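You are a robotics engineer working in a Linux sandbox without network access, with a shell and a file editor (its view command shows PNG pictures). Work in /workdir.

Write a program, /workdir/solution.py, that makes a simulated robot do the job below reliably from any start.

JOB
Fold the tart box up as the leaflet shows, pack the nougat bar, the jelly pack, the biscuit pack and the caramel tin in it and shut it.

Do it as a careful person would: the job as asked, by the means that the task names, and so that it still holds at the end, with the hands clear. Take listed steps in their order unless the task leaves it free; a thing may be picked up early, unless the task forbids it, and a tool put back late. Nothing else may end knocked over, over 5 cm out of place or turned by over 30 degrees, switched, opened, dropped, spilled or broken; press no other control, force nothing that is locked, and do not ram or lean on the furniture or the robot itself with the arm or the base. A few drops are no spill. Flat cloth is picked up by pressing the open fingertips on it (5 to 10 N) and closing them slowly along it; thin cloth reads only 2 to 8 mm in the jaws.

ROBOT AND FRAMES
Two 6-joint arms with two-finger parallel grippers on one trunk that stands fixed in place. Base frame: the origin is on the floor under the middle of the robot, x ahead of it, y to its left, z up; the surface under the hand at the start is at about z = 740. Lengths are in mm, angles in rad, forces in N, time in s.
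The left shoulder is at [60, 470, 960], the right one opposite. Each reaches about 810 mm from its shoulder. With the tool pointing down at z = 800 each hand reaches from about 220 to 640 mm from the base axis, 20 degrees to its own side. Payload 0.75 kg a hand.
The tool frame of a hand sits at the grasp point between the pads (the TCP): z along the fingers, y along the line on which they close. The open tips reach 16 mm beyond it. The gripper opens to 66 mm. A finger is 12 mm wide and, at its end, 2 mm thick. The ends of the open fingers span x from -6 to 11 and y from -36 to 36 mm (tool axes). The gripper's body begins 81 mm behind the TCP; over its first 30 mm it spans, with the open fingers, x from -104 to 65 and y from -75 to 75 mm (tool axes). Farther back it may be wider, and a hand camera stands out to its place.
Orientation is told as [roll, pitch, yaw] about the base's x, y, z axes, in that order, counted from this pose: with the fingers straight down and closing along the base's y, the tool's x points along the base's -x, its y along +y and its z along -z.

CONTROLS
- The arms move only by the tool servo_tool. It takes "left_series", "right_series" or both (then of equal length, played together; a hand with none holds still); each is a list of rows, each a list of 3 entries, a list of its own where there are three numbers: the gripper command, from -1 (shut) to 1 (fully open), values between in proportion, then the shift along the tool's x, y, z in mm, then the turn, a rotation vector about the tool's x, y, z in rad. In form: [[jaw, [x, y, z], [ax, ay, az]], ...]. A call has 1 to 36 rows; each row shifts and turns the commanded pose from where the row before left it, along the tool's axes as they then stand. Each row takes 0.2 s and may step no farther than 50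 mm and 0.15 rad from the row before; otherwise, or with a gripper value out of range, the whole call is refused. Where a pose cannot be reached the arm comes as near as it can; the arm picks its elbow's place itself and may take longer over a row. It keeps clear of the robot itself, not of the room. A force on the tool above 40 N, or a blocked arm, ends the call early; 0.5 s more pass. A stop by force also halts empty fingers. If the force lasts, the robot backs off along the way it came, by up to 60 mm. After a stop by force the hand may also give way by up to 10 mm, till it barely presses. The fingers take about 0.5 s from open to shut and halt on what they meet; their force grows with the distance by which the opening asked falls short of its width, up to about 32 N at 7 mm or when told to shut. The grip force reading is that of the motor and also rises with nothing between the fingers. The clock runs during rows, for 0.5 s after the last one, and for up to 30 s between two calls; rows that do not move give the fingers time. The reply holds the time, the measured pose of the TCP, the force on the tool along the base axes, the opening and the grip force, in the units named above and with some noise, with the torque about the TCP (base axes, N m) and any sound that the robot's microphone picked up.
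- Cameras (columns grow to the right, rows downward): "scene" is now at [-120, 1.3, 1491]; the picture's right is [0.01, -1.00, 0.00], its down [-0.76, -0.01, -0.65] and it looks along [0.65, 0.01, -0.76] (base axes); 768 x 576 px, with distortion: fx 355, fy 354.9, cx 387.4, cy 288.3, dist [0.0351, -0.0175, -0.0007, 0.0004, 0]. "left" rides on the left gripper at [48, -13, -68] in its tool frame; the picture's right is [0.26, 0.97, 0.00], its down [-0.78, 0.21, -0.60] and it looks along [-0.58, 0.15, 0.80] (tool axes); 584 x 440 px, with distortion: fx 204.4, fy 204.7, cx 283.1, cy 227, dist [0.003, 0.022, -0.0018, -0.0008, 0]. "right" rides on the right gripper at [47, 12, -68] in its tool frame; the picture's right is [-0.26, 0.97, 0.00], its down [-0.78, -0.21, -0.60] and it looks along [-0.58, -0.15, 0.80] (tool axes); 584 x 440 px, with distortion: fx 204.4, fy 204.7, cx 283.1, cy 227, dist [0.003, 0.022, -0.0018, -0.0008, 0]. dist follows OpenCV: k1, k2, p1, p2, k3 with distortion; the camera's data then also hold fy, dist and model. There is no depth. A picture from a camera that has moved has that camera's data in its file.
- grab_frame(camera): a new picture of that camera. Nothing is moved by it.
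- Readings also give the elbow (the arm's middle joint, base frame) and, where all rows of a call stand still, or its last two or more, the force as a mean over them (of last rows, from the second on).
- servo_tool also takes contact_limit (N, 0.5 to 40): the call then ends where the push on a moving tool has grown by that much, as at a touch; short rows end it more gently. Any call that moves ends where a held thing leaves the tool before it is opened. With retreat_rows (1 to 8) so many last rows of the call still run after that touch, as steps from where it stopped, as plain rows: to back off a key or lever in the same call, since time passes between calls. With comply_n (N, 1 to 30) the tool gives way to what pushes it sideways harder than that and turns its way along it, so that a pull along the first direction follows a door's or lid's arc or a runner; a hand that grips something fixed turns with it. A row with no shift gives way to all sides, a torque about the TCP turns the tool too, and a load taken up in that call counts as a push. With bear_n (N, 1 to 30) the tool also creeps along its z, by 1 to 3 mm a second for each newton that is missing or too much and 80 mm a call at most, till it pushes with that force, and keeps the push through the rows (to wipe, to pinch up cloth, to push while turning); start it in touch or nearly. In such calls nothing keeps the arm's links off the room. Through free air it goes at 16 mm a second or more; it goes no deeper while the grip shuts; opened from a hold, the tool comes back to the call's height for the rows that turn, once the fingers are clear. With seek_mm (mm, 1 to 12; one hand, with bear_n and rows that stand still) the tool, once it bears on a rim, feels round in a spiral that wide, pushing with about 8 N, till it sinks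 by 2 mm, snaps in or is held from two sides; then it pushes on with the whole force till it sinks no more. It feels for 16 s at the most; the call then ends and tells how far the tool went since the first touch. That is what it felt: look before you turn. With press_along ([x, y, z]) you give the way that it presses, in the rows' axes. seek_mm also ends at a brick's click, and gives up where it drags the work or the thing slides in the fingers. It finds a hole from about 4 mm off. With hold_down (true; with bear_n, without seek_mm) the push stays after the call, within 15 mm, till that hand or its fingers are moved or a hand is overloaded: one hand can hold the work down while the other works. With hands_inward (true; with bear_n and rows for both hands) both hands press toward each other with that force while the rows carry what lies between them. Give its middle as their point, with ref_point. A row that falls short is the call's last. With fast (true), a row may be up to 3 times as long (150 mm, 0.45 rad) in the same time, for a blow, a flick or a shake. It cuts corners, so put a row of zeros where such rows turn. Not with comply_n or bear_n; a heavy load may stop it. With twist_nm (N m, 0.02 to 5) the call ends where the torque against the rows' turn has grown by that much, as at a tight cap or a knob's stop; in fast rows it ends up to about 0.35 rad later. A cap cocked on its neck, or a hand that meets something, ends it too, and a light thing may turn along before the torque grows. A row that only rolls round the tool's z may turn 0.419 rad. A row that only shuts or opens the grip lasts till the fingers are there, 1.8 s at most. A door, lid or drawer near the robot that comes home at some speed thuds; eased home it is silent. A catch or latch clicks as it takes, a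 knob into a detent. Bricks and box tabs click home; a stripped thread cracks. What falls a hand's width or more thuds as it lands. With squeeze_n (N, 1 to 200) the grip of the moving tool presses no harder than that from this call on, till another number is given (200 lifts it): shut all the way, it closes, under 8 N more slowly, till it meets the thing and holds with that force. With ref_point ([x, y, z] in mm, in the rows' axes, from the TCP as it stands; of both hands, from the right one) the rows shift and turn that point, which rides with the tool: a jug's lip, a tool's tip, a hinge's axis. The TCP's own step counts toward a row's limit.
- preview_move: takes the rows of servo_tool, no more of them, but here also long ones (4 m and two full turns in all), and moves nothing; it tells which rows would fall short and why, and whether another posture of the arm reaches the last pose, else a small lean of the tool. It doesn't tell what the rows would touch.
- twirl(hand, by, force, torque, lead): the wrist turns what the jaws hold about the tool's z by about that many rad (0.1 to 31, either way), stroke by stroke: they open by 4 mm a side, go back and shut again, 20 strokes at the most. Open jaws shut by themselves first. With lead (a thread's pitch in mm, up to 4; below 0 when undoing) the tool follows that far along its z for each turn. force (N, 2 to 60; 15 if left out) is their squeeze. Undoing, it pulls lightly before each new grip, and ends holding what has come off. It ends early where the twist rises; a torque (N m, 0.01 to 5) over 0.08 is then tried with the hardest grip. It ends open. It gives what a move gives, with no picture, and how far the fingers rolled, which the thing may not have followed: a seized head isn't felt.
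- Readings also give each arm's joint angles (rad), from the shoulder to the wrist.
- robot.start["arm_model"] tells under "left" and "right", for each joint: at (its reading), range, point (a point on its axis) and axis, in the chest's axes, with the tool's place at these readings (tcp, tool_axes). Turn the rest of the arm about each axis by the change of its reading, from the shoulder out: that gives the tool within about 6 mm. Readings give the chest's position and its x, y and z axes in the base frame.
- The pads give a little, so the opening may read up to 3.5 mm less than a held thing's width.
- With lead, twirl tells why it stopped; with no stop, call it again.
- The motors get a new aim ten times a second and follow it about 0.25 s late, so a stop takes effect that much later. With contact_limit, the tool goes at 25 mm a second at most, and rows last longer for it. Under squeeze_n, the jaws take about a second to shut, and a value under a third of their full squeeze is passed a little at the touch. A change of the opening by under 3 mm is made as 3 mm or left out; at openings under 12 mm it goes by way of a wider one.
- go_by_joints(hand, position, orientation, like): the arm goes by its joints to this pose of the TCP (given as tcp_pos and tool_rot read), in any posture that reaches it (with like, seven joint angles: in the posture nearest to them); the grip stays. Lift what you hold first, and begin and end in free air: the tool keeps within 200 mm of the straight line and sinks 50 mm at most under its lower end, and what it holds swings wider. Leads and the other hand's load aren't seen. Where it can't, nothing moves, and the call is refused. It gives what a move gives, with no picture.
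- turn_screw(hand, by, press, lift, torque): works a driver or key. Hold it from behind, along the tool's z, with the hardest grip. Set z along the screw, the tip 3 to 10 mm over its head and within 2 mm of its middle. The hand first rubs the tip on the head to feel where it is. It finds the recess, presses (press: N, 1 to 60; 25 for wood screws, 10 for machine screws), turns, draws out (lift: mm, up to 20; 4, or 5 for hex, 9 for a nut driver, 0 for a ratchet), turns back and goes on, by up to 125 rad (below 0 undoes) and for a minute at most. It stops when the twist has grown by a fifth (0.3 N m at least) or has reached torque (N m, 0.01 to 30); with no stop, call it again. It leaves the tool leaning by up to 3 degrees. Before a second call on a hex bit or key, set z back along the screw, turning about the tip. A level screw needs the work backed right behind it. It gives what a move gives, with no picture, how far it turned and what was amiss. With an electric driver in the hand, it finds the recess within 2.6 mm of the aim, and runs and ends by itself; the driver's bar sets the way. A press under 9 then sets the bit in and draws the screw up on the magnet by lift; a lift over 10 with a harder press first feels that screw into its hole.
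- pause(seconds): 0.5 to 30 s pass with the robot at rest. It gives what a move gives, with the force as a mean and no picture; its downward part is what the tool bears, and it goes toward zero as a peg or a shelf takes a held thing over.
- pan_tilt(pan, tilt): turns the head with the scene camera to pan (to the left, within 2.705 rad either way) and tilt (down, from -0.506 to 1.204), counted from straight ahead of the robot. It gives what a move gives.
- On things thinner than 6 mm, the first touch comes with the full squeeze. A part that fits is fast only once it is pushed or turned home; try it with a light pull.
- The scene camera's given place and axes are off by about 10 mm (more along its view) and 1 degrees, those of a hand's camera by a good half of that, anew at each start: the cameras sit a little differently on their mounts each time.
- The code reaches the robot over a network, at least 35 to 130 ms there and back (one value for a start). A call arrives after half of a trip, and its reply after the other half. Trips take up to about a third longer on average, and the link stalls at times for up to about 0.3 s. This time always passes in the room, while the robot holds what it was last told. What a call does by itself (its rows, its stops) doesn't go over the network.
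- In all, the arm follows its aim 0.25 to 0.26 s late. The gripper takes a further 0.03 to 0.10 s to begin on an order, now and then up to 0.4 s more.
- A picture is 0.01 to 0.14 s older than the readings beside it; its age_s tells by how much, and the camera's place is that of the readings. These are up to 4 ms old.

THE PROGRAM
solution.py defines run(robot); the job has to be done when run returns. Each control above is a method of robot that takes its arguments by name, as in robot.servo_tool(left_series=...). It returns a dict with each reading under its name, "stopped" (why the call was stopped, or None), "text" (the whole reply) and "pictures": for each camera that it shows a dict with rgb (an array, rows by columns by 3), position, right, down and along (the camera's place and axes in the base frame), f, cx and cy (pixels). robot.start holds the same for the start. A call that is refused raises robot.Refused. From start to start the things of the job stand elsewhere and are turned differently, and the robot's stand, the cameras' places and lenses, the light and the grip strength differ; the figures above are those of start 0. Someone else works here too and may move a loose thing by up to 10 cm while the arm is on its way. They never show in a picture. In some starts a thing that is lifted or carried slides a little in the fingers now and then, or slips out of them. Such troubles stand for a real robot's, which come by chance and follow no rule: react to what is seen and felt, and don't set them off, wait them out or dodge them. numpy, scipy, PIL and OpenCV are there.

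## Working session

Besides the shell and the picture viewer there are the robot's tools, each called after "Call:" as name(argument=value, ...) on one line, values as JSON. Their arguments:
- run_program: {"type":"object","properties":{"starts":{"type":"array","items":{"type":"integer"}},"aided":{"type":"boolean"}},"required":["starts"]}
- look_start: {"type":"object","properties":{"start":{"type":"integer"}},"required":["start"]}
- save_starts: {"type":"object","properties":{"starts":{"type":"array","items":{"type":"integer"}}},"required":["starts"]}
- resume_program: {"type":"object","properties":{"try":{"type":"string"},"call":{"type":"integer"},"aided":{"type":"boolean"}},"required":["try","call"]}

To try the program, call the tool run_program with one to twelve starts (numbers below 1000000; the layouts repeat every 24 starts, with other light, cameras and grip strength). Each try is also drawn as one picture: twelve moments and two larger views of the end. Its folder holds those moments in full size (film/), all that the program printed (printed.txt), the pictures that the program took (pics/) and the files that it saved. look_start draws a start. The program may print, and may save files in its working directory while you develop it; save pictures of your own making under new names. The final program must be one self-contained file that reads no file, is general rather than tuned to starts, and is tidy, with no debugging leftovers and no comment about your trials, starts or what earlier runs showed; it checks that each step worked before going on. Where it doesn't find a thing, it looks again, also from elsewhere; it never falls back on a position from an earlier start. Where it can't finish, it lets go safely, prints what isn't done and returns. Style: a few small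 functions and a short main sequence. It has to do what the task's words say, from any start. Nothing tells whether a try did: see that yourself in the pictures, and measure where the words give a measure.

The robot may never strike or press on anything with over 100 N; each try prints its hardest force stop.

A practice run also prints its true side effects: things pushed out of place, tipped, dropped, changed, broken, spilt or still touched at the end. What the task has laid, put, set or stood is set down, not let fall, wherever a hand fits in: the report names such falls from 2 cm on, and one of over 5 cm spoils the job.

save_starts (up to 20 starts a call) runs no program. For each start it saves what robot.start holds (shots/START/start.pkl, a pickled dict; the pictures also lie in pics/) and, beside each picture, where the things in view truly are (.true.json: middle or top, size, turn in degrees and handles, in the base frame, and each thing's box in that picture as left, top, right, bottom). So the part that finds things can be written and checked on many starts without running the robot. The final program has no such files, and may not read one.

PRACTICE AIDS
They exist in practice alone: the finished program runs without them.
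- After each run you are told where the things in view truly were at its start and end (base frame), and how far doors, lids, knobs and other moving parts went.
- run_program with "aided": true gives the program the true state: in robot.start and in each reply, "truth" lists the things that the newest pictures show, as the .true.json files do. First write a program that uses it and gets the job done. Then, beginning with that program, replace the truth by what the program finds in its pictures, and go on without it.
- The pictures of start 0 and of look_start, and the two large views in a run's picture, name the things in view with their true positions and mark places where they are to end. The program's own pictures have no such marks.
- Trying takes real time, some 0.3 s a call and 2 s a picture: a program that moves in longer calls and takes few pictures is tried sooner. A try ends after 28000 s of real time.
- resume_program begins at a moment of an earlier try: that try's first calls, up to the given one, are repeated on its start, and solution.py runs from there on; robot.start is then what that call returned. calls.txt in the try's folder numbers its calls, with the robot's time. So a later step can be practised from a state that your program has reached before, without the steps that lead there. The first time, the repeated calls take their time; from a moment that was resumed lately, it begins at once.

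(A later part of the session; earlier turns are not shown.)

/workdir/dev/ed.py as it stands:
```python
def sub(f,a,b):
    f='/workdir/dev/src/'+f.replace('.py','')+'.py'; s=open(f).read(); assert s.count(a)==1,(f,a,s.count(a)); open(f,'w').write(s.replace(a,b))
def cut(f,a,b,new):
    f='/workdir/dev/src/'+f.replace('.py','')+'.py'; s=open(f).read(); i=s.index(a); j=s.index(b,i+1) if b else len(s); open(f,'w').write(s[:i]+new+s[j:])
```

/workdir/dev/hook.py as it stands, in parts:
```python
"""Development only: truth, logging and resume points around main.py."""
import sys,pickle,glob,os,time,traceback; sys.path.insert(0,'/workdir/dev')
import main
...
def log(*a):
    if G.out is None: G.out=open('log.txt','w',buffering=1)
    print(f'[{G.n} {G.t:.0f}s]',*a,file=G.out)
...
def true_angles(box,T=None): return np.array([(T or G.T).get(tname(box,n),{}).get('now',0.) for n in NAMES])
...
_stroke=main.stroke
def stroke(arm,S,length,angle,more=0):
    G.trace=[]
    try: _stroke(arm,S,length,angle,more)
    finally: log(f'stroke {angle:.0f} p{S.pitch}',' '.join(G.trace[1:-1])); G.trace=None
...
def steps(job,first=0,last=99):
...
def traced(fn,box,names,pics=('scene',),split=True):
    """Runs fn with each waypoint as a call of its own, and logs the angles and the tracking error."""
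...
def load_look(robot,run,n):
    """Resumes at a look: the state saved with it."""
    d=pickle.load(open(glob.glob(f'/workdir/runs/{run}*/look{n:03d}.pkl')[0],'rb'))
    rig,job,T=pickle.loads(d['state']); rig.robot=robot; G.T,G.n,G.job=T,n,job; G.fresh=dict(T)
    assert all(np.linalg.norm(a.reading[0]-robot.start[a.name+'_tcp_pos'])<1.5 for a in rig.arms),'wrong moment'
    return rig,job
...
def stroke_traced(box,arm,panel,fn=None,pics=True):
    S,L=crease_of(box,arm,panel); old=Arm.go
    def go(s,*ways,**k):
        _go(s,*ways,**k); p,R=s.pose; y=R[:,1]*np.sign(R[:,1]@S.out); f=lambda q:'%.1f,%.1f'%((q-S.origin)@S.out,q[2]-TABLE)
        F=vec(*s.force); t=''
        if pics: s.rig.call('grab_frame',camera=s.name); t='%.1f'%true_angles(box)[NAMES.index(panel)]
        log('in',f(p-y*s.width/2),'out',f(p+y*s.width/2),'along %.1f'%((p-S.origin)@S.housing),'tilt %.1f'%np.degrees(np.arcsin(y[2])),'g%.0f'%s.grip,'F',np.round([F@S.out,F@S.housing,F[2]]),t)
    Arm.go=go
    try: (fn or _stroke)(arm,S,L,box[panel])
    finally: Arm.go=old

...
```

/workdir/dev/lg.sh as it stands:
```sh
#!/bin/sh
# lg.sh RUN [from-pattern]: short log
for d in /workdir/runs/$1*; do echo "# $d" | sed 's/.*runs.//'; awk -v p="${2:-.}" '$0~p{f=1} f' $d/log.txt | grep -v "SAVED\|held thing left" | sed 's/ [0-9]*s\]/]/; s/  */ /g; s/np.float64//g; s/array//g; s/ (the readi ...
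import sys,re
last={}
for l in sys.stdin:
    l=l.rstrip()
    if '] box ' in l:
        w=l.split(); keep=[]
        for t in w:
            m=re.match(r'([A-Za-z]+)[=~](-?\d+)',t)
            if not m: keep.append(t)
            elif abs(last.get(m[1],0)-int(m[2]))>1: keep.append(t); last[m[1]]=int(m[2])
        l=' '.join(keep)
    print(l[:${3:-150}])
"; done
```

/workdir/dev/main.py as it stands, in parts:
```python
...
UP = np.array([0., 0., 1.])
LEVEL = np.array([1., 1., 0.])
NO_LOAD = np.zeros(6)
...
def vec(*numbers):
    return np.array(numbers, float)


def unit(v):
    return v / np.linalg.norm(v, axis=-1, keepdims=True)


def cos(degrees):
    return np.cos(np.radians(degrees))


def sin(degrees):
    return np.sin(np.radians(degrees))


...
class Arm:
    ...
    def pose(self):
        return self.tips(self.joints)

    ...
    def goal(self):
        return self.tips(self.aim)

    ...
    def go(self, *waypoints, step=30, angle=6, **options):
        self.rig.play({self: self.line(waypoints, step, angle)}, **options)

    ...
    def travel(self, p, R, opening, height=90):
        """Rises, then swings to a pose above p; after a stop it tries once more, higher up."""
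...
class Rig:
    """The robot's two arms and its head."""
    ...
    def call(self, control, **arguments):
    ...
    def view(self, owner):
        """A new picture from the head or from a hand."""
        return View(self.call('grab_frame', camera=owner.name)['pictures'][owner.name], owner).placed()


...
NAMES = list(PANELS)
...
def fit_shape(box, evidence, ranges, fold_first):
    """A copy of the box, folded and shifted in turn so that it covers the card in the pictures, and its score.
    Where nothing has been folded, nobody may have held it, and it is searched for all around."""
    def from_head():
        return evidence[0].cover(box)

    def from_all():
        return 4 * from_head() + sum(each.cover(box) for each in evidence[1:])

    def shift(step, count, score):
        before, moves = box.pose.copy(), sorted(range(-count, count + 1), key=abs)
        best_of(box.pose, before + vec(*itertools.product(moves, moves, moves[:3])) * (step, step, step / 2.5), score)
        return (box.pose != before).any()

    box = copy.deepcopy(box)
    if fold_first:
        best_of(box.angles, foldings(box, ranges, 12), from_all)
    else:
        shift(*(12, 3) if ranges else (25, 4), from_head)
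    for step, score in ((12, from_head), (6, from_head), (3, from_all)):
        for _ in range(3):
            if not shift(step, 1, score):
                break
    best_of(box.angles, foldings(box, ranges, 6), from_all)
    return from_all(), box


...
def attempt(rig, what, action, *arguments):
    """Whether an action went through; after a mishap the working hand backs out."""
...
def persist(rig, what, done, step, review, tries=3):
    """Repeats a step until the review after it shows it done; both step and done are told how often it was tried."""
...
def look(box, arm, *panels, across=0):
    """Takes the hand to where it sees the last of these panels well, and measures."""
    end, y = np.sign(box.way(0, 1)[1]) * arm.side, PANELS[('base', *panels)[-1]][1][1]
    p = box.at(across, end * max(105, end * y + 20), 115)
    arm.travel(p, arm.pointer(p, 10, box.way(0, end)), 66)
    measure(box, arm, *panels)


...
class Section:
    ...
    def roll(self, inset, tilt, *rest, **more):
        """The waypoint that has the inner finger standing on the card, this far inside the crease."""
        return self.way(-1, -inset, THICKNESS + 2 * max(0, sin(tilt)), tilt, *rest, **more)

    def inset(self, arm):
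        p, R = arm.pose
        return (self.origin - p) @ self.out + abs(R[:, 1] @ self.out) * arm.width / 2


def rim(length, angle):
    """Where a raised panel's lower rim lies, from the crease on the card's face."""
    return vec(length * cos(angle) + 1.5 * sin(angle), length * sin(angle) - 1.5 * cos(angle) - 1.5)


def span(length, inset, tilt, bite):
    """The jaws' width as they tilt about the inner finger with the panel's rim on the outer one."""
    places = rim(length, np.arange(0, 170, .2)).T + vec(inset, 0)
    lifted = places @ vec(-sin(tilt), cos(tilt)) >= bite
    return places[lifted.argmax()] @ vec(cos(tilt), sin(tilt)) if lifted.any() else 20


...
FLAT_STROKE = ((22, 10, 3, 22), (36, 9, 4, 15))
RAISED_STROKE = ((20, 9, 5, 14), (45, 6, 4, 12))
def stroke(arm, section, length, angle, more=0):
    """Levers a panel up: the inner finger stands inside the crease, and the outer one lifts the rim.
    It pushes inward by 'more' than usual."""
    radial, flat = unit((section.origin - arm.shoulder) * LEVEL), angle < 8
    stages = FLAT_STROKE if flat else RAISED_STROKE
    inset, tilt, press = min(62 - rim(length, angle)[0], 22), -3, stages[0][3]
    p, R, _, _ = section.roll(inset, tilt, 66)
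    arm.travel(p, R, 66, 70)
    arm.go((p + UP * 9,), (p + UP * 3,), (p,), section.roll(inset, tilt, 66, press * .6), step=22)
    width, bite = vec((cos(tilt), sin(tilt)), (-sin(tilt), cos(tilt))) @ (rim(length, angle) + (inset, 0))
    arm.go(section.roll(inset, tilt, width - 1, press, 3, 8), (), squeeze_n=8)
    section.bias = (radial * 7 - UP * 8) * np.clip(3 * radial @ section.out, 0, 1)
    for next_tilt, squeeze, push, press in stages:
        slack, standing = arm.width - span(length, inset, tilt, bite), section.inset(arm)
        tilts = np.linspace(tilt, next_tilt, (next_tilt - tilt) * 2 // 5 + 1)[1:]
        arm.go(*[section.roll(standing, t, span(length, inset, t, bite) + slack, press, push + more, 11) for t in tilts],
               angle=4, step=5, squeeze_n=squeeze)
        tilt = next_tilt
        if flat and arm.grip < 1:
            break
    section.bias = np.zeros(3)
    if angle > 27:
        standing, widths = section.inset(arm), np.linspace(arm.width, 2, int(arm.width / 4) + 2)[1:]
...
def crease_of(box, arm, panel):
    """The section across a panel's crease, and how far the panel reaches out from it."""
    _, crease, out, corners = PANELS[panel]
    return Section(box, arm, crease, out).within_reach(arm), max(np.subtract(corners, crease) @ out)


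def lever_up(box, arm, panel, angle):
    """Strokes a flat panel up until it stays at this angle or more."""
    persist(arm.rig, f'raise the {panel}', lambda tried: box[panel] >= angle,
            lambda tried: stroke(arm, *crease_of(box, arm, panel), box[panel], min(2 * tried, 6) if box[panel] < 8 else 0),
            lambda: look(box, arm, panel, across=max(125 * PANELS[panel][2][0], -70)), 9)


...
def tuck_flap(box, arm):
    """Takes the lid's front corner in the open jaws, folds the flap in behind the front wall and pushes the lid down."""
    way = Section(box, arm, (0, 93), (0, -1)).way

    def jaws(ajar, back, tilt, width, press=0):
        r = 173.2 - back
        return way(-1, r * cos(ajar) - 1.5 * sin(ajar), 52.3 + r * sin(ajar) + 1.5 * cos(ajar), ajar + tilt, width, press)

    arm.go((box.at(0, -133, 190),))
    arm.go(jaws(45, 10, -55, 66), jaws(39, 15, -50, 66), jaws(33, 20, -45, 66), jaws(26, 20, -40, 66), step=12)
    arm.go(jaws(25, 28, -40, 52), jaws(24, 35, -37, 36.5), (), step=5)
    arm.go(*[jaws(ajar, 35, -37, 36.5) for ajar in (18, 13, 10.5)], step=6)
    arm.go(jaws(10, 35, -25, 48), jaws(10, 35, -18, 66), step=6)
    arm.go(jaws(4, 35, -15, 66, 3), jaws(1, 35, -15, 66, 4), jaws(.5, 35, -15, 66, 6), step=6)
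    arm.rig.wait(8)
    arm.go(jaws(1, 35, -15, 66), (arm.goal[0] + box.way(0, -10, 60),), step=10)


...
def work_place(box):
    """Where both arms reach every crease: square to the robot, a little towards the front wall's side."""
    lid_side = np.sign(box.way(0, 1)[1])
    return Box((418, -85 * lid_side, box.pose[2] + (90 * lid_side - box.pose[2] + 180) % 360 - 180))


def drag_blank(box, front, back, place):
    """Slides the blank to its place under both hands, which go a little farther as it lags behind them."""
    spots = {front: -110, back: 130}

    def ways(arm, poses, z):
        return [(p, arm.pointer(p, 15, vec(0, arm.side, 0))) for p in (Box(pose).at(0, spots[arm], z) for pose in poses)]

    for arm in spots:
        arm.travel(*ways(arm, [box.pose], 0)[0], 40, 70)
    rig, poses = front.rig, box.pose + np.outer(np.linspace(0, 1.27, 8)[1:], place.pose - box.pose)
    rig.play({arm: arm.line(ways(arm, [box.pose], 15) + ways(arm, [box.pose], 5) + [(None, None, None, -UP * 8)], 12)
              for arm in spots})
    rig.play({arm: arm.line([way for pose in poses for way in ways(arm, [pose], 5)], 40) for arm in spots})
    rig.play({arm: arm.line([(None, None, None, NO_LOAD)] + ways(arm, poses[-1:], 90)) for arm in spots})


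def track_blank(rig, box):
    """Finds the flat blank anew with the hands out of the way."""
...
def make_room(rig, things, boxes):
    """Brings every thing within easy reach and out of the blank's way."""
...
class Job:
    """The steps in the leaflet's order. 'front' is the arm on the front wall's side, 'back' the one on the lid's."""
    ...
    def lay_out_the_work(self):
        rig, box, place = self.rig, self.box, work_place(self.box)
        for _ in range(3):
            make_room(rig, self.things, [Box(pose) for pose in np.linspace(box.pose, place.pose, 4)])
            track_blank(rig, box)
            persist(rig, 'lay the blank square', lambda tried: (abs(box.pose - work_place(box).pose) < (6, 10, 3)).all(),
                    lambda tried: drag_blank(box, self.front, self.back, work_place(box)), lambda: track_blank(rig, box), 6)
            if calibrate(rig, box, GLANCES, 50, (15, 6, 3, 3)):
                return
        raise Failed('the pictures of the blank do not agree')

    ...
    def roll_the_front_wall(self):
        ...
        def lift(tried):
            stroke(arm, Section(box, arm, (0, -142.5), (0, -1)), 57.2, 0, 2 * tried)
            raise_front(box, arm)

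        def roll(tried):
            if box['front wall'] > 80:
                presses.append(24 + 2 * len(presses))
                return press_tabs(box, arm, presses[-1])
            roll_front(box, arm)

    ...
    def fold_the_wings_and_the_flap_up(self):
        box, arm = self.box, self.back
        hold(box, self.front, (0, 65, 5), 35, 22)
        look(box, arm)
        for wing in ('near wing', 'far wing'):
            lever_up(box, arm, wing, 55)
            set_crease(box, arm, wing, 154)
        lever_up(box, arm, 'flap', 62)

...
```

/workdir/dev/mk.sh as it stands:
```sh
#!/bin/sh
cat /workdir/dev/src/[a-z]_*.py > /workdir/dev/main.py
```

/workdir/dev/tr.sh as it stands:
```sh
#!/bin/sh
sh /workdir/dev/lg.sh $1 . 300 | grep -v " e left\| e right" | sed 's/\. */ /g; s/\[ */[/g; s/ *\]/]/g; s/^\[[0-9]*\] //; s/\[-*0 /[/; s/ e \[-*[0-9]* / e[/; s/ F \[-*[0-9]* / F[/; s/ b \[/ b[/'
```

```bash
cd /workdir/dev; cat > /tmp/e.py <<'E'
import sys; sys.path.insert(0,'/workdir/dev')
from ed import *
sub('g_moves',"""    arm.go(*[jaws(ajar, 35, -37, 36.5) for ajar in (18, 13, 10.5)], step=6)
    arm.go(jaws(10, 35, -25, 48), jaws(10, 35, -18, 66), step=6)
""","""    for back in (43, 49, 55):                    # a flap that lands on the wall holds the hand up
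        arm.go(jaws(23, back, -37, 36.5), (), *[jaws(ajar, back, -37, 36.5) for ajar in (18, 14, 11)], step=6)
        if arm.pose[0][2] < arm.goal[0][2] + 5:
            break
    arm.go(jaws(10, back, -25, 48), jaws(10, 35, -18, 66), step=6)
""")
E
python3 /tmp/e.py && sh mk.sh; grep -c "holds the hand up" main.py
cat > exp_wing.py <<'E'
from hook import *
def trial(box,arm,panel,tilt,light,du):
    section,length=crease_of(box,arm,panel); section.origin=section.origin+section.out*du; angle=0
    radial=unit((section.origin-arm.shoulder)*LEVEL); inset=min(62-rim(length,0)[0],22); press=22
    def where():
        p,R=arm.pose; y=R[:,1]*np.sign(R[:,1]@section.out); f=lambda q:'%.0f'%((q-section.origin)@section.out+du)
        return f(p-y*arm.width/2)+'|'+f(p+y*arm.width/2)+' g%.0f'%arm.grip
    p,R,_,_=section.roll(inset,tilt,66)
    arm.travel(p,R,66,70)
    arm.go((p+UP*9,),(p+UP*3,),(p,),section.roll(inset,tilt,66,press*.6),step=22); a=where()
    width,bite=vec((cos(tilt),sin(tilt)),(-sin(tilt),cos(tilt)))@(rim(length,angle)+(inset,0))
    if light:
        arm.go(section.roll(inset,tilt,66,7),section.roll(inset+1,tilt,width-1,7,light,2),(),squeeze_n=8); a+=' > '+where()
    arm.go(section.roll(inset,tilt,width-1,press,3,8),(),squeeze_n=8); a+=' > '+where()
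    section.bias=(radial*7-UP*8)*np.clip(3*radial@section.out,0,1)
    slack,standing=arm.width-span(length,inset,tilt,bite),section.inset(arm)
    arm.go(*[section.roll(standing,t,span(length,inset,t,bite)+slack,press,3,11) for t in np.linspace(tilt,tilt+8,4)[1:]],angle=4,step=5,squeeze_n=10)
    a+=' > '+where(); arm.rig.call('grab_frame',camera=arm.name); got=true_angles(box)[NAMES.index(panel)]
    section.bias=np.zeros(3)
    arm.go(section.roll(standing,0,66,5),(),(section.roll(standing,0,66)[0]+UP*70,None,None,NO_LOAD),squeeze_n=200)
    log(panel[0],tilt,light,du,a,'=> %.0f'%got)
def experiment(job):
    box,arm=job.box,job.back
    for panel in ('near wing','far wing'):
        for tilt,light in ((-3,0),(-2,0),(-1,0),(-3,5),(-2,5)):
            for du in (0,2):
                trial(box,arm,panel,tilt,light,du)
            look(box,arm,across=0)
E
cd ..; cat > solution.py <<'E'
import sys; sys.path.insert(0,'/workdir/dev')
from exp_wing import *
def run(robot):
    try: rig,job=load_look(robot,'132_start102',657); n=657
    except AssertionError: rig,job=load_look(robot,'132_start102',389); n=389
    box=job.box
    if n==389: experiment(job)
    else:
        box['flap']=88
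        attempt(rig,'t',lambda:traced(lambda:tuck_flap(box,job.front),box,['back wall','lid','flap'],pics=('scene',),split=False))
E
python3 -c "import solution"
```

```text
1
```

Call:
resume_program(try="132_start102", call=657, aided=true)

```text
start 102: the program ran to its end; ended at 1371 s after 15 calls; force stops 0; side effects: none; picture: runs/137_start102/film.png
truly, at the start (base frame, mm): tart box middle [479.0, -74.0, 741.0], turned 15.0 degrees; nougat bar middle [313.0, 328.0, 749.0], turned -83.0 degrees; tart box inside top [479.0, -72.0, 743.0], turned 15.0 degrees; jelly pack middle [400.0, 358.0, 749.0], turned -10.0 degrees; biscuit pack middle [451.0, -483.0, 749.0], turned 154.0 degrees; caramel tin middle [445.0, -345.0, 749.0], turned 5.0 degrees; tart box left lid wing middle [319.0, 124.0, 741.0], turned to 0.0 degrees (shut 90.0, open 0.0); tart box left back ear middle [340.0, 10.0, 741.0], turned to 0.0 degrees (shut 90.0, open 0.0); tart box left front ear middle [402.0, -216.0, 741.0], turned to -0.0 degrees (shut 90.0, open 0.0); tart box lid middle [419.0, 148.0, 741.0], turned to 0.0 degrees (shut 90.0, open 0.0); tart box inner wall middle [525.0, -242.0, 741.0], turned to 0.0 degrees (shut 90.0, open 0.0); tart box back wall middle [448.0, 40.0, 741.0], turned to -0.0 degrees (shut 90.0, open 0.0); tart box wall top middle [518.0, -215.0, 741.0], turned to -0.0 degrees (shut 90.0, open 0.0); tart box front wall middle [510.0, -187.0, 741.0], turned to -0.0 degrees (shut 90.0, open 0.0); tart box lid flap middle [390.0, 251.0, 741.0], turned to 0.0 degrees (shut 90.0, open 0.0); tart box left side middle [371.0, -103.0, 741.0], turned to 0.0 degrees (shut 90.0, open 0.0)
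truly, at the end (base frame, mm): tart box middle [413.0, -90.0, 741.0], turned 3.0 degrees; tart box back wall middle [408.0, 2.0, 767.0], turned to 87.3 degrees (shut 90.0, open 0.0); tart box wall top middle [417.0, -179.0, 792.0], turned to 92.7 degrees (shut 90.0, open 0.0); tart box lid middle [412.0, -83.0, 797.0], turned to 89.9 degrees (shut 90.0, open 0.0); tart box lid flap middle [416.0, -170.0, 780.0], turned to 89.2 degrees (shut 90.0, open 0.0); tart box front wall middle [417.0, -182.0, 767.0], turned to 89.5 degrees (shut 90.0, open 0.0); tart box inner wall middle [417.0, -175.0, 767.0], turned to 86.5 degrees (shut 90.0, open 0.0); tart box left front ear middle [360.0, -181.0, 767.0], turned to 89.6 degrees (shut 90.0, open 0.0); tart box left lid wing middle [331.0, -91.0, 777.0], turned to 90.4 degrees (shut 90.0, open 0.0); tart box right side middle [498.0, -86.0, 767.0], turned to 91.2 degrees (shut 90.0, open 0.0); tart box left side middle [326.0, -94.0, 767.0], turned to 89.6 degrees (shut 90.0, open 0.0); leaflet middle [793.0, -111.0, 873.0], turned -86.0 degrees
truly, parts that move: tart box left lid wing turns from 90 (shut) to 0 (open) degrees: 0 at the start, 0 to 90.5 on the way, 90.4 at the end; tart box left back ear turns from 90 (shut) to 0 (open) degrees: 0 at the start, 0 to 0 on the way, 0 at the end; tart box left front ear turns from 90 (shut) to 0 (open) degrees: -0 at the start, -0 to 89.6 on the way, 89.6 at the end; tart box lid turns from 90 (shut) to 0 (open) degrees: 0 at the start, 0 to 92.4 on the way, 89.9 at the end; tart box inner wall turns from 90 (shut) to 0 (open) degrees: 0 at the start, 0 to 86.5 on the way, 86.5 at the end; tart box back wall turns from 90 (shut) to 0 (open) degrees: -0 at the start, -0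 to 90.5 on the way, 87.3 at the end; tart box wall top turns from 90 (shut) to 0 (open) degrees: -0 at the start, -0 to 92.7 on the way, 92.7 at the end; tart box front wall turns from 90 (shut) to 0 (open) degrees: -0 at the start, -0 to 89.5 on the way, 89.5 at the end
```

Call:
resume_program(try="132_start102", call=389, aided=true)

```text
start 102: the program ran to its end; ended at 1063 s after 168 calls; force stops 0; side effects: tart box is still touched; picture: runs/138_start102/film.png
truly, at the start (base frame, mm): tart box middle [479.0, -74.0, 741.0], turned 15.0 degrees; nougat bar middle [313.0, 328.0, 749.0], turned -83.0 degrees; tart box inside top [479.0, -72.0, 743.0], turned 15.0 degrees; jelly pack middle [400.0, 358.0, 749.0], turned -10.0 degrees; biscuit pack middle [451.0, -483.0, 749.0], turned 154.0 degrees; caramel tin middle [445.0, -345.0, 749.0], turned 5.0 degrees; tart box left lid wing middle [319.0, 124.0, 741.0], turned to 0.0 degrees (shut 90.0, open 0.0); tart box left back ear middle [340.0, 10.0, 741.0], turned to 0.0 degrees (shut 90.0, open 0.0); tart box left front ear middle [402.0, -216.0, 741.0], turned to -0.0 degrees (shut 90.0, open 0.0); tart box lid middle [419.0, 148.0, 741.0], turned to 0.0 degrees (shut 90.0, open 0.0); tart box inner wall middle [525.0, -242.0, 741.0], turned to 0.0 degrees (shut 90.0, open 0.0); tart box back wall middle [448.0, 40.0, 741.0], turned to -0.0 degrees (shut 90.0, open 0.0); tart box wall top middle [518.0, -215.0, 741.0], turned to -0.0 degrees (shut 90.0, open 0.0); tart box front wall middle [510.0, -187.0, 741.0], turned to -0.0 degrees (shut 90.0, open 0.0); tart box lid flap middle [390.0, 251.0, 741.0], turned to 0.0 degrees (shut 90.0, open 0.0); tart box left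 side middle [371.0, -103.0, 741.0], turned to 0.0 degrees (shut 90.0, open 0.0)
truly, at the end (base frame, mm): tart box middle [416.0, -87.0, 741.0], turned 4.0 degrees; nougat bar middle [374.0, 480.0, 749.0], turned -67.0 degrees; tart box inside top [416.0, -85.0, 743.0], turned 4.0 degrees; jelly pack middle [400.0, 358.0, 749.0], turned -10.0 degrees; biscuit pack middle [451.0, -483.0, 749.0], turned 154.0 degrees; caramel tin middle [364.0, -418.0, 749.0], turned -3.0 degrees; tart box back wall middle [409.0, 30.0, 741.0], turned to 0.0 degrees (shut 90.0, open 0.0); tart box right back ear middle [468.0, 3.0, 766.0], turned to 93.4 degrees (shut 90.0, open 0.0); tart box left back ear middle [353.0, -3.0, 767.0], turned to 90.1 degrees (shut 90.0, open 0.0); tart box right side middle [502.0, -81.0, 767.0], turned to 91.4 degrees (shut 90.0, open 0.0); tart box left side middle [330.0, -93.0, 767.0], turned to 89.8 degrees (shut 90.0, open 0.0); tart box inner wall middle [422.0, -171.0, 767.0], turned to 86.2 degrees (shut 90.0, open 0.0); tart box wall top middle [422.0, -175.0, 792.0], turned to 93.0 degrees (shut 90.0, open 0.0); tart box front wall middle [422.0, -179.0, 767.0], turned to 89.5 degrees (shut 90.0, open 0.0); tart box lid middle [402.0, 142.0, 741.0], turned to -0.0 degrees (shut 90.0, open 0.0); tart box right lid wing middle [503.0, 152.0, 742.0], turned to 0.0 degrees (shut 90.0, open 0.0)
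truly, parts that move: tart box left lid wing turns from 90 (shut) to 0 (open) degrees: 0 at the start, 0 to 12.1 on the way, 0.1 at the end; tart box left back ear turns from 90 (shut) to 0 (open) degrees: 0 at the start, 0 to 90.2 on the way, 90.1 at the end; tart box left front ear turns from 90 (shut) to 0 (open) degrees: -0 at the start, -0 to -0 on the way, -0 at the end; tart box lid turns from 90 (shut) to 0 (open) degrees: 0 at the start, -0.1 to 0 on the way, -0 at the end; tart box inner wall turns from 90 (shut) to 0 (open) degrees: 0 at the start, 0 to 86.2 on the way, 86.2 at the end; tart box back wall turns from 90 (shut) to 0 (open) degrees: -0 at the start, -0 to 0.4 on the way, 0 at the end; tart box wall top turns from 90 (shut) to 0 (open) degrees: -0 at the start, -0 to 93.1 on the way, 93 at the end; tart box front wall turns from 90 (shut) to 0 (open) degrees: -0 at the start, -0 to 89.5 on the way, 89.5 at the end
```

```bash
cd /workdir; sh dev/tr.sh 137; sh dev/lg.sh 138
```

```text
137_start102
[-133 190] e[-0 -3] w66 g0 F[3 -1] 90 62 80 b[-7 -5]
[-76 113] e[-2 -1] w66 g0 F[2 5] 90 64 80 b[-7 -5]
[-50 106] e[-4 -2] w37 g0 F[-8 1] 85 73 85 b[-7 -3]
[-51 71] e[-3 -1] w37 g1 F[0 4] 87 83 107 b[-6 -2]
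[-76 73] e[-1 -3] w66 g0 F[-4 1] 90 82 95 b[-6 -2]
[-77 47] e[-5 -6] w66 g0 F[2 7] 90 92 88 b[-6 -2]
[-87 107] e[-3 -2] w66 g0 F[-0 -6] 87 90 89 b[-6 -2]
138_start102
[395] n -3 0 0 -16|49 g0 > -11|48 g5 > -7|42 g7 => 8
[401] n -3 0 2 -14|51 g0 > -9|48 g6 > -6|40 g1 => 1
[405] see 421 -80 92
[411] n -2 0 0 -17|49 g0 > -16|42 g10 > -16|42 g8 => 12
[417] n -2 0 2 -15|51 g1 > -15|42 g8 > -15|41 g9 => 11
[421] see 420 -80 92
[427] n -1 0 0 -18|48 g0 > -17|43 g6 > -17|33 g0 => 1
[433] n -1 0 2 -15|51 g0 > -15|42 g6 > -15|41 g8 => 11
[437] see 421 -80 92
[444] n -3 5 0 -16|49 g0 > -19|42 g3 > -13|41 g1 > -11|40 g9 => 10
[451] n -3 5 2 -14|51 g0 > -20|40 g2 > -14|39 g0 > -14|39 g9 => 10
[455] see 421 -81 91
[462] n -2 5 0 -17|48 g0 > -18|43 g2 > -17|43 g8 > -18|41 g8 => 11
[469] n -2 5 2 -16|51 g0 > -19|42 g3 > -14|41 g4 > -14|40 g8 => 10
[473] see 420 -81 90
[479] f -3 0 0 -19|46 g0 > -17|42 g9 > -17|42 g10 => 12
[485] f -3 0 2 -18|48 g0 > -17|42 g7 > -17|41 g8 => 11
[489] see 422 -81 91
[495] f -2 0 0 -19|47 g0 > -19|42 g9 > -19|41 g9 => 12
[501] f -2 0 2 -17|49 g0 > -17|41 g7 > -17|41 g8 => 11
[505] see 422 -81 91
[511] f -1 0 0 -21|44 g0 > -22|42 g9 > -22|32 g0 => 1
[517] f -1 0 2 -17|49 g0 > -17|42 g6 > -18|31 g0 => 1
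[521] see 421 -80 91
[528] f -3 5 0 -21|44 g0 > -19|42 g4 > -16|40 g7 > -16|40 g8 => 11
[535] f -3 5 2 -18|48 g0 > -21|40 g2 > -16|39 g2 > -16|38 g8 => 10
[539] see 423 -80 93
[546] f -2 5 0 -20|46 g0 > -21|40 g4 > -17|37 g3 > -15|36 g9 => 10
[553] f -2 5 2 -19|47 g0 > -22|37 g0 > -18|36 g3 > -18|35 g8 => 12
[557] see 424 -79 95
```

```bash
cd /workdir/dev; cat > /tmp/e.py <<'E'
import sys; sys.path.insert(0,'/workdir/dev')
from ed import *
cut('g_moves','def stroke(',"    p, R, _, _ = section.roll(inset, tilt, 66)",'''def stroke(arm, section, length, angle, tried):
    """Levers a panel up: the inner finger stands inside the crease, and the outer one lifts the rim. It has to
    just clear the table, so each further try on a flat panel starts at another tilt, and pushes inward more."""
    radial, flat, low = unit((section.origin - arm.shoulder) * LEVEL), angle < 8, angle < 15
    stages, more = (FLAT_STROKE, min(2 * tried, 6)) if flat else (RAISED_STROKE, 0)
    inset, tilt, press = min(62 - rim(length, angle)[0], 22), (-2.6, -3.4, -1.9)[tried % 3] if low else -3, stages[0][3]
''')
sub('g_moves',"""    arm.go(section.roll(inset, tilt, width - 1, press, 3, 8), (), squeeze_n=8)
""","""    if low:                                      # under a light press the outer finger can slide up to the rim
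        arm.go(section.roll(inset, tilt, 66, 7), section.roll(inset, tilt, width - 1, 7, 3, 2), (), squeeze_n=8)
    arm.go(section.roll(inset, tilt, width - 1, press, 3, 8), (), squeeze_n=8)
""")
sub('g_moves',"np.linspace(tilt, next_tilt, (next_tilt - tilt) * 2 // 5 + 1)[1:]","np.linspace(tilt, next_tilt, round((next_tilt - tilt) / 2.5) + 1)[1:]")
sub('g_moves',"box[panel], min(2 * tried, 6) if box[panel] < 8 else 0),","box[panel], tried),")
sub('z_main',"57.2, 0, 2 * tried)","57.2, 0, tried)")
E
python3 /tmp/e.py && sh mk.sh; sed -i 's/def stroke(arm,S,length,angle,more=0)/def stroke(arm,S,length,angle,more)/; s/(fn or _stroke)(arm,S,L,box\[panel\])/(fn or _stroke)(arm,S,L,box[panel],0)/' hook.py; cd ..; sh dev/lg.sh 132_start99 "lay_out" 170 | grep -v "find\|grip\| e [lr]" | head -42
```

```text
132_start99
[36] == lay_out_the_work
[41] slide jelly pack [633.5 120.5 112. ] [490. 450.]
[54] slide biscuit pack [ 344.5 -394.5 112. ] [ 370. -450.]
[67] slide caramel tin [ 661.5 -320. 0. ] [ 490. -415.]
[80] blank [ 464.2 -100.3 113. ]
[83] two r go[-0. -0.] did[-1. 0.] e[-2. 1. -1.] F15 l go[-0. 0.] did[-1. -1.] e[-1. -0. -1.] F14
[84] two r go[-113. 11.] did[-111. 8.] e[-0. -2. -1.] F-1 l go[ 6. 29.] did[ 1. 27.] e[-6. -2. -1.] F1
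[85] two r go[-0. -0.] did[-0. 3.] e[-0. 1. 1.] F-6 l go[ 0. -0.] did[7. 1.] e[ 1. -1. 2.] F-6
[88] blank [434.7 -83.7 100.1]
[91] two r go[ 0. -0.] did[-1. -2.] e[-2. -0. -1.] F12 l go[-0. 0.] did[-1. 0.] e[-3. 1. -1.] F12
[92] two r go[-46. -3.] did[-43. -5.] e[ 2. -2. -1.] F-2 l go[8. 0.] did[ 3. -2.] e[-7. -1. -1.] F12
[93] two r go[-0. -0.] did[-2. 3.] e[0. 0. 3.] F-5 l go[-0. -0.] did[8. 0.] e[ 1. -1. 3.] F-5
[96] blank [433.3 -86.1 97.2]
[99] two r go[ 0. -0.] did[0. 0.] e[-2. -0. -2.] F13 l go[-0. 0.] did[-1. -2.] e[-2. -0. -1.] F13
[100] two r go[-37. 1.] did[-34. -1.] e[ 1. -2. -1.] F-0 l go[1. 2.] did[-0. 3.] e[-3. 1. -0.] F-2
[101] two r go[-0. -0.] did[-3. 4.] e[-2. 1. 1.] F-6 l go[-0. 0.] did[ 4. -0.] e[1. 0. 2.] F-5
[104] blank [426.6 -84.4 94.6]
[107] two r go[ 0. -0.] did[-2. 0.] e[-3. 0. -1.] F14 l go[-0. 0.] did[ 0. -1.] e[-3. -0. -1.] F11
[108] two r go[-22. -1.] did[-19. -4.] e[ 1. -2. -1.] F-1 l go[ 2. -0.] did[ 0. -1.] e[-5. -0. -1.] F10
[109] two r go[0. 0.] did[-2. 3.] e[-1. 1. 2.] F-6 l go[-0. 0.] did[ 6. -1.] e[ 1. -1. 5.] F-4
[112] blank [426.3 -85.2 93.8]
[115] two r go[ 0. -0.] did[-3. 1.] e[-2. 0. -1.] F12 l go[-0. 0.] did[0. 1.] e[-2. -0. -1.] F10
[116] two r go[-20. 0.] did[-19. -3.] e[-1. -2. -1.] F-1 l go[0. 1.] did[-0. 0.] e[-2. -1. -1.] F9
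[117] two r go[0. 0.] did[0. 3.] e[-1. 1. 1.] F-4 l go[-0. 0.] did[3. 1.] e[1. 0. 5.] F-5
[120] blank [425.9 -85.1 93.6]
[123] two r go[ 0. -0.] did[-0. -3.] e[-1. -1. -1.] F15 l go[-0. 0.] did[-1. 1.] e[-2. -1. -1.] F9
[124] two r go[-19. -0.] did[-17. -2.] e[ 0. -2. -1.] F-1 l go[0. 0.] did[-0. 0.] e[-3. -1. -1.] F14
[125] two r go[0. 0.] did[-1. 3.] e[-1. 1. 0.] F-6 l go[-0. 0.] did[ 3. -1.] e[-0. -2. 3.] F-4
[128] blank [425.8 -85.6 93.4]
[128] PRINT While trying to lay_out_the_work: 6 tries to lay the blank square were not enough.
[133] blank [425.8 -85.6 93.4]
[136] two r go[ 0. -0.] did[-1. -1.] e[-2. -0. -1.] F12 l go[-0. 0.] did[1. 1.] e[-2. -0. -1.] F13
[137] two r go[-18. 1.] did[-15. -1.] e[ 1. -2. -1.] F-0 l go[-0. 1.] did[-0. 0.] e[-2. -1. -1.] F11
[138] two r go[0. 0.] did[-3. 2.] e[-2. 0. -1.] F-5 l go[-0. 0.] did[ 3. -0.] e[ 1. -1. 4.] F-5
[141] blank [425.4 -85.4 93.2]
[144] two r go[ 0. -0.] did[-1. 1.] e[-1. 1. -1.] F11 l go[-0. 0.] did[-2. -1.] e[-3. -1. -1.] F10
[145] two r go[-17. 0.] did[-15. -3.] e[ 0. -2. -1.] F-0 l go[-0. 1.] did[-0. 0.] e[-3. -1. -1.] F11
[146] two r go[0. 0.] did[-1. 4.] e[-1. 1. -1.] F-5 l go[-0. 0.] did[3. 0.] e[ 0. -1. 4.] F-4
[149] blank [424.7 -85.1 92.8]
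[152] two r go[ 0. -0.] did[-2. -3.] e[-2. -1. -1.] F16 l go[-0. 0.] did[-3. 1.] e[-3. 0. -1.] F9
[153] two r go[-15. -0.] did[-13. -1.] e[ 1. -2. -1.] F1 l go[-1. 0.] did[ 0. -0.] e[-2. -0. -1.] F11
```

```bash
cd /workdir/dev; cat > /tmp/e.py <<'E'
import sys; sys.path.insert(0,'/workdir/dev')
from ed import *
sub('h_pack',"box.pose], 0)[0], 40, 70)","box.pose], 0)[0], 12, 70)")
sub('h_pack',"np.linspace(0, 1.27, 8)","np.linspace(0, 1.15, 8)")
sub('h_pack',"[(None, None, None, -UP * 8)], 12)","[(None, None, None, -UP * 15)], 12)")
sub('z_main',"""        for _ in range(3):
            make_room(""","""
        def square(tried):
            return (abs(box.pose - work_place(box).pose) < vec(6, 10, 3) * max(1, tried / 3)).all()

        for _ in range(3):
            make_room(""")
sub('z_main',"""            persist(rig, 'lay the blank square', lambda tried: (abs(box.pose - work_place(box).pose) < (6, 10, 3)).all(),
                    lambda tried: drag_blank(box, self.front, self.back, work_place(box)), lambda: track_blank(rig, box), 6)
""","""            persist(rig, 'lay the blank square', square, lambda tried: drag_blank(box, self.front, self.back, work_place(box)),
                    lambda: track_blank(rig, box), 6)
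""")
E
python3 /tmp/e.py && sh mk.sh; cd ..; cat > solution.py <<'E'
import sys; sys.path.insert(0,'/workdir/dev')
from hook import *
_play=Rig.play
def play(s,paths,**k):
    a={m:(m.pose[0],m.goal[0]) for m in paths}; _play(s,paths,**k)
    if len(paths)==2 and any(np.linalg.norm((m.goal[0]-a[m][1])[:2])>3 for m in paths): log('  two',*[f"{m.name[0]} go{(m.goal[0]-a[m][1]).round()[:2]} did{(m.pose[0]-a[m][0]).round()[:2]} F{m.force[2]:.0f}" for m in paths])
Rig.play=play
def run(robot): steps(Job(robot),0,7)
E
python3 -c "import solution"
```

```text
(no output)
```

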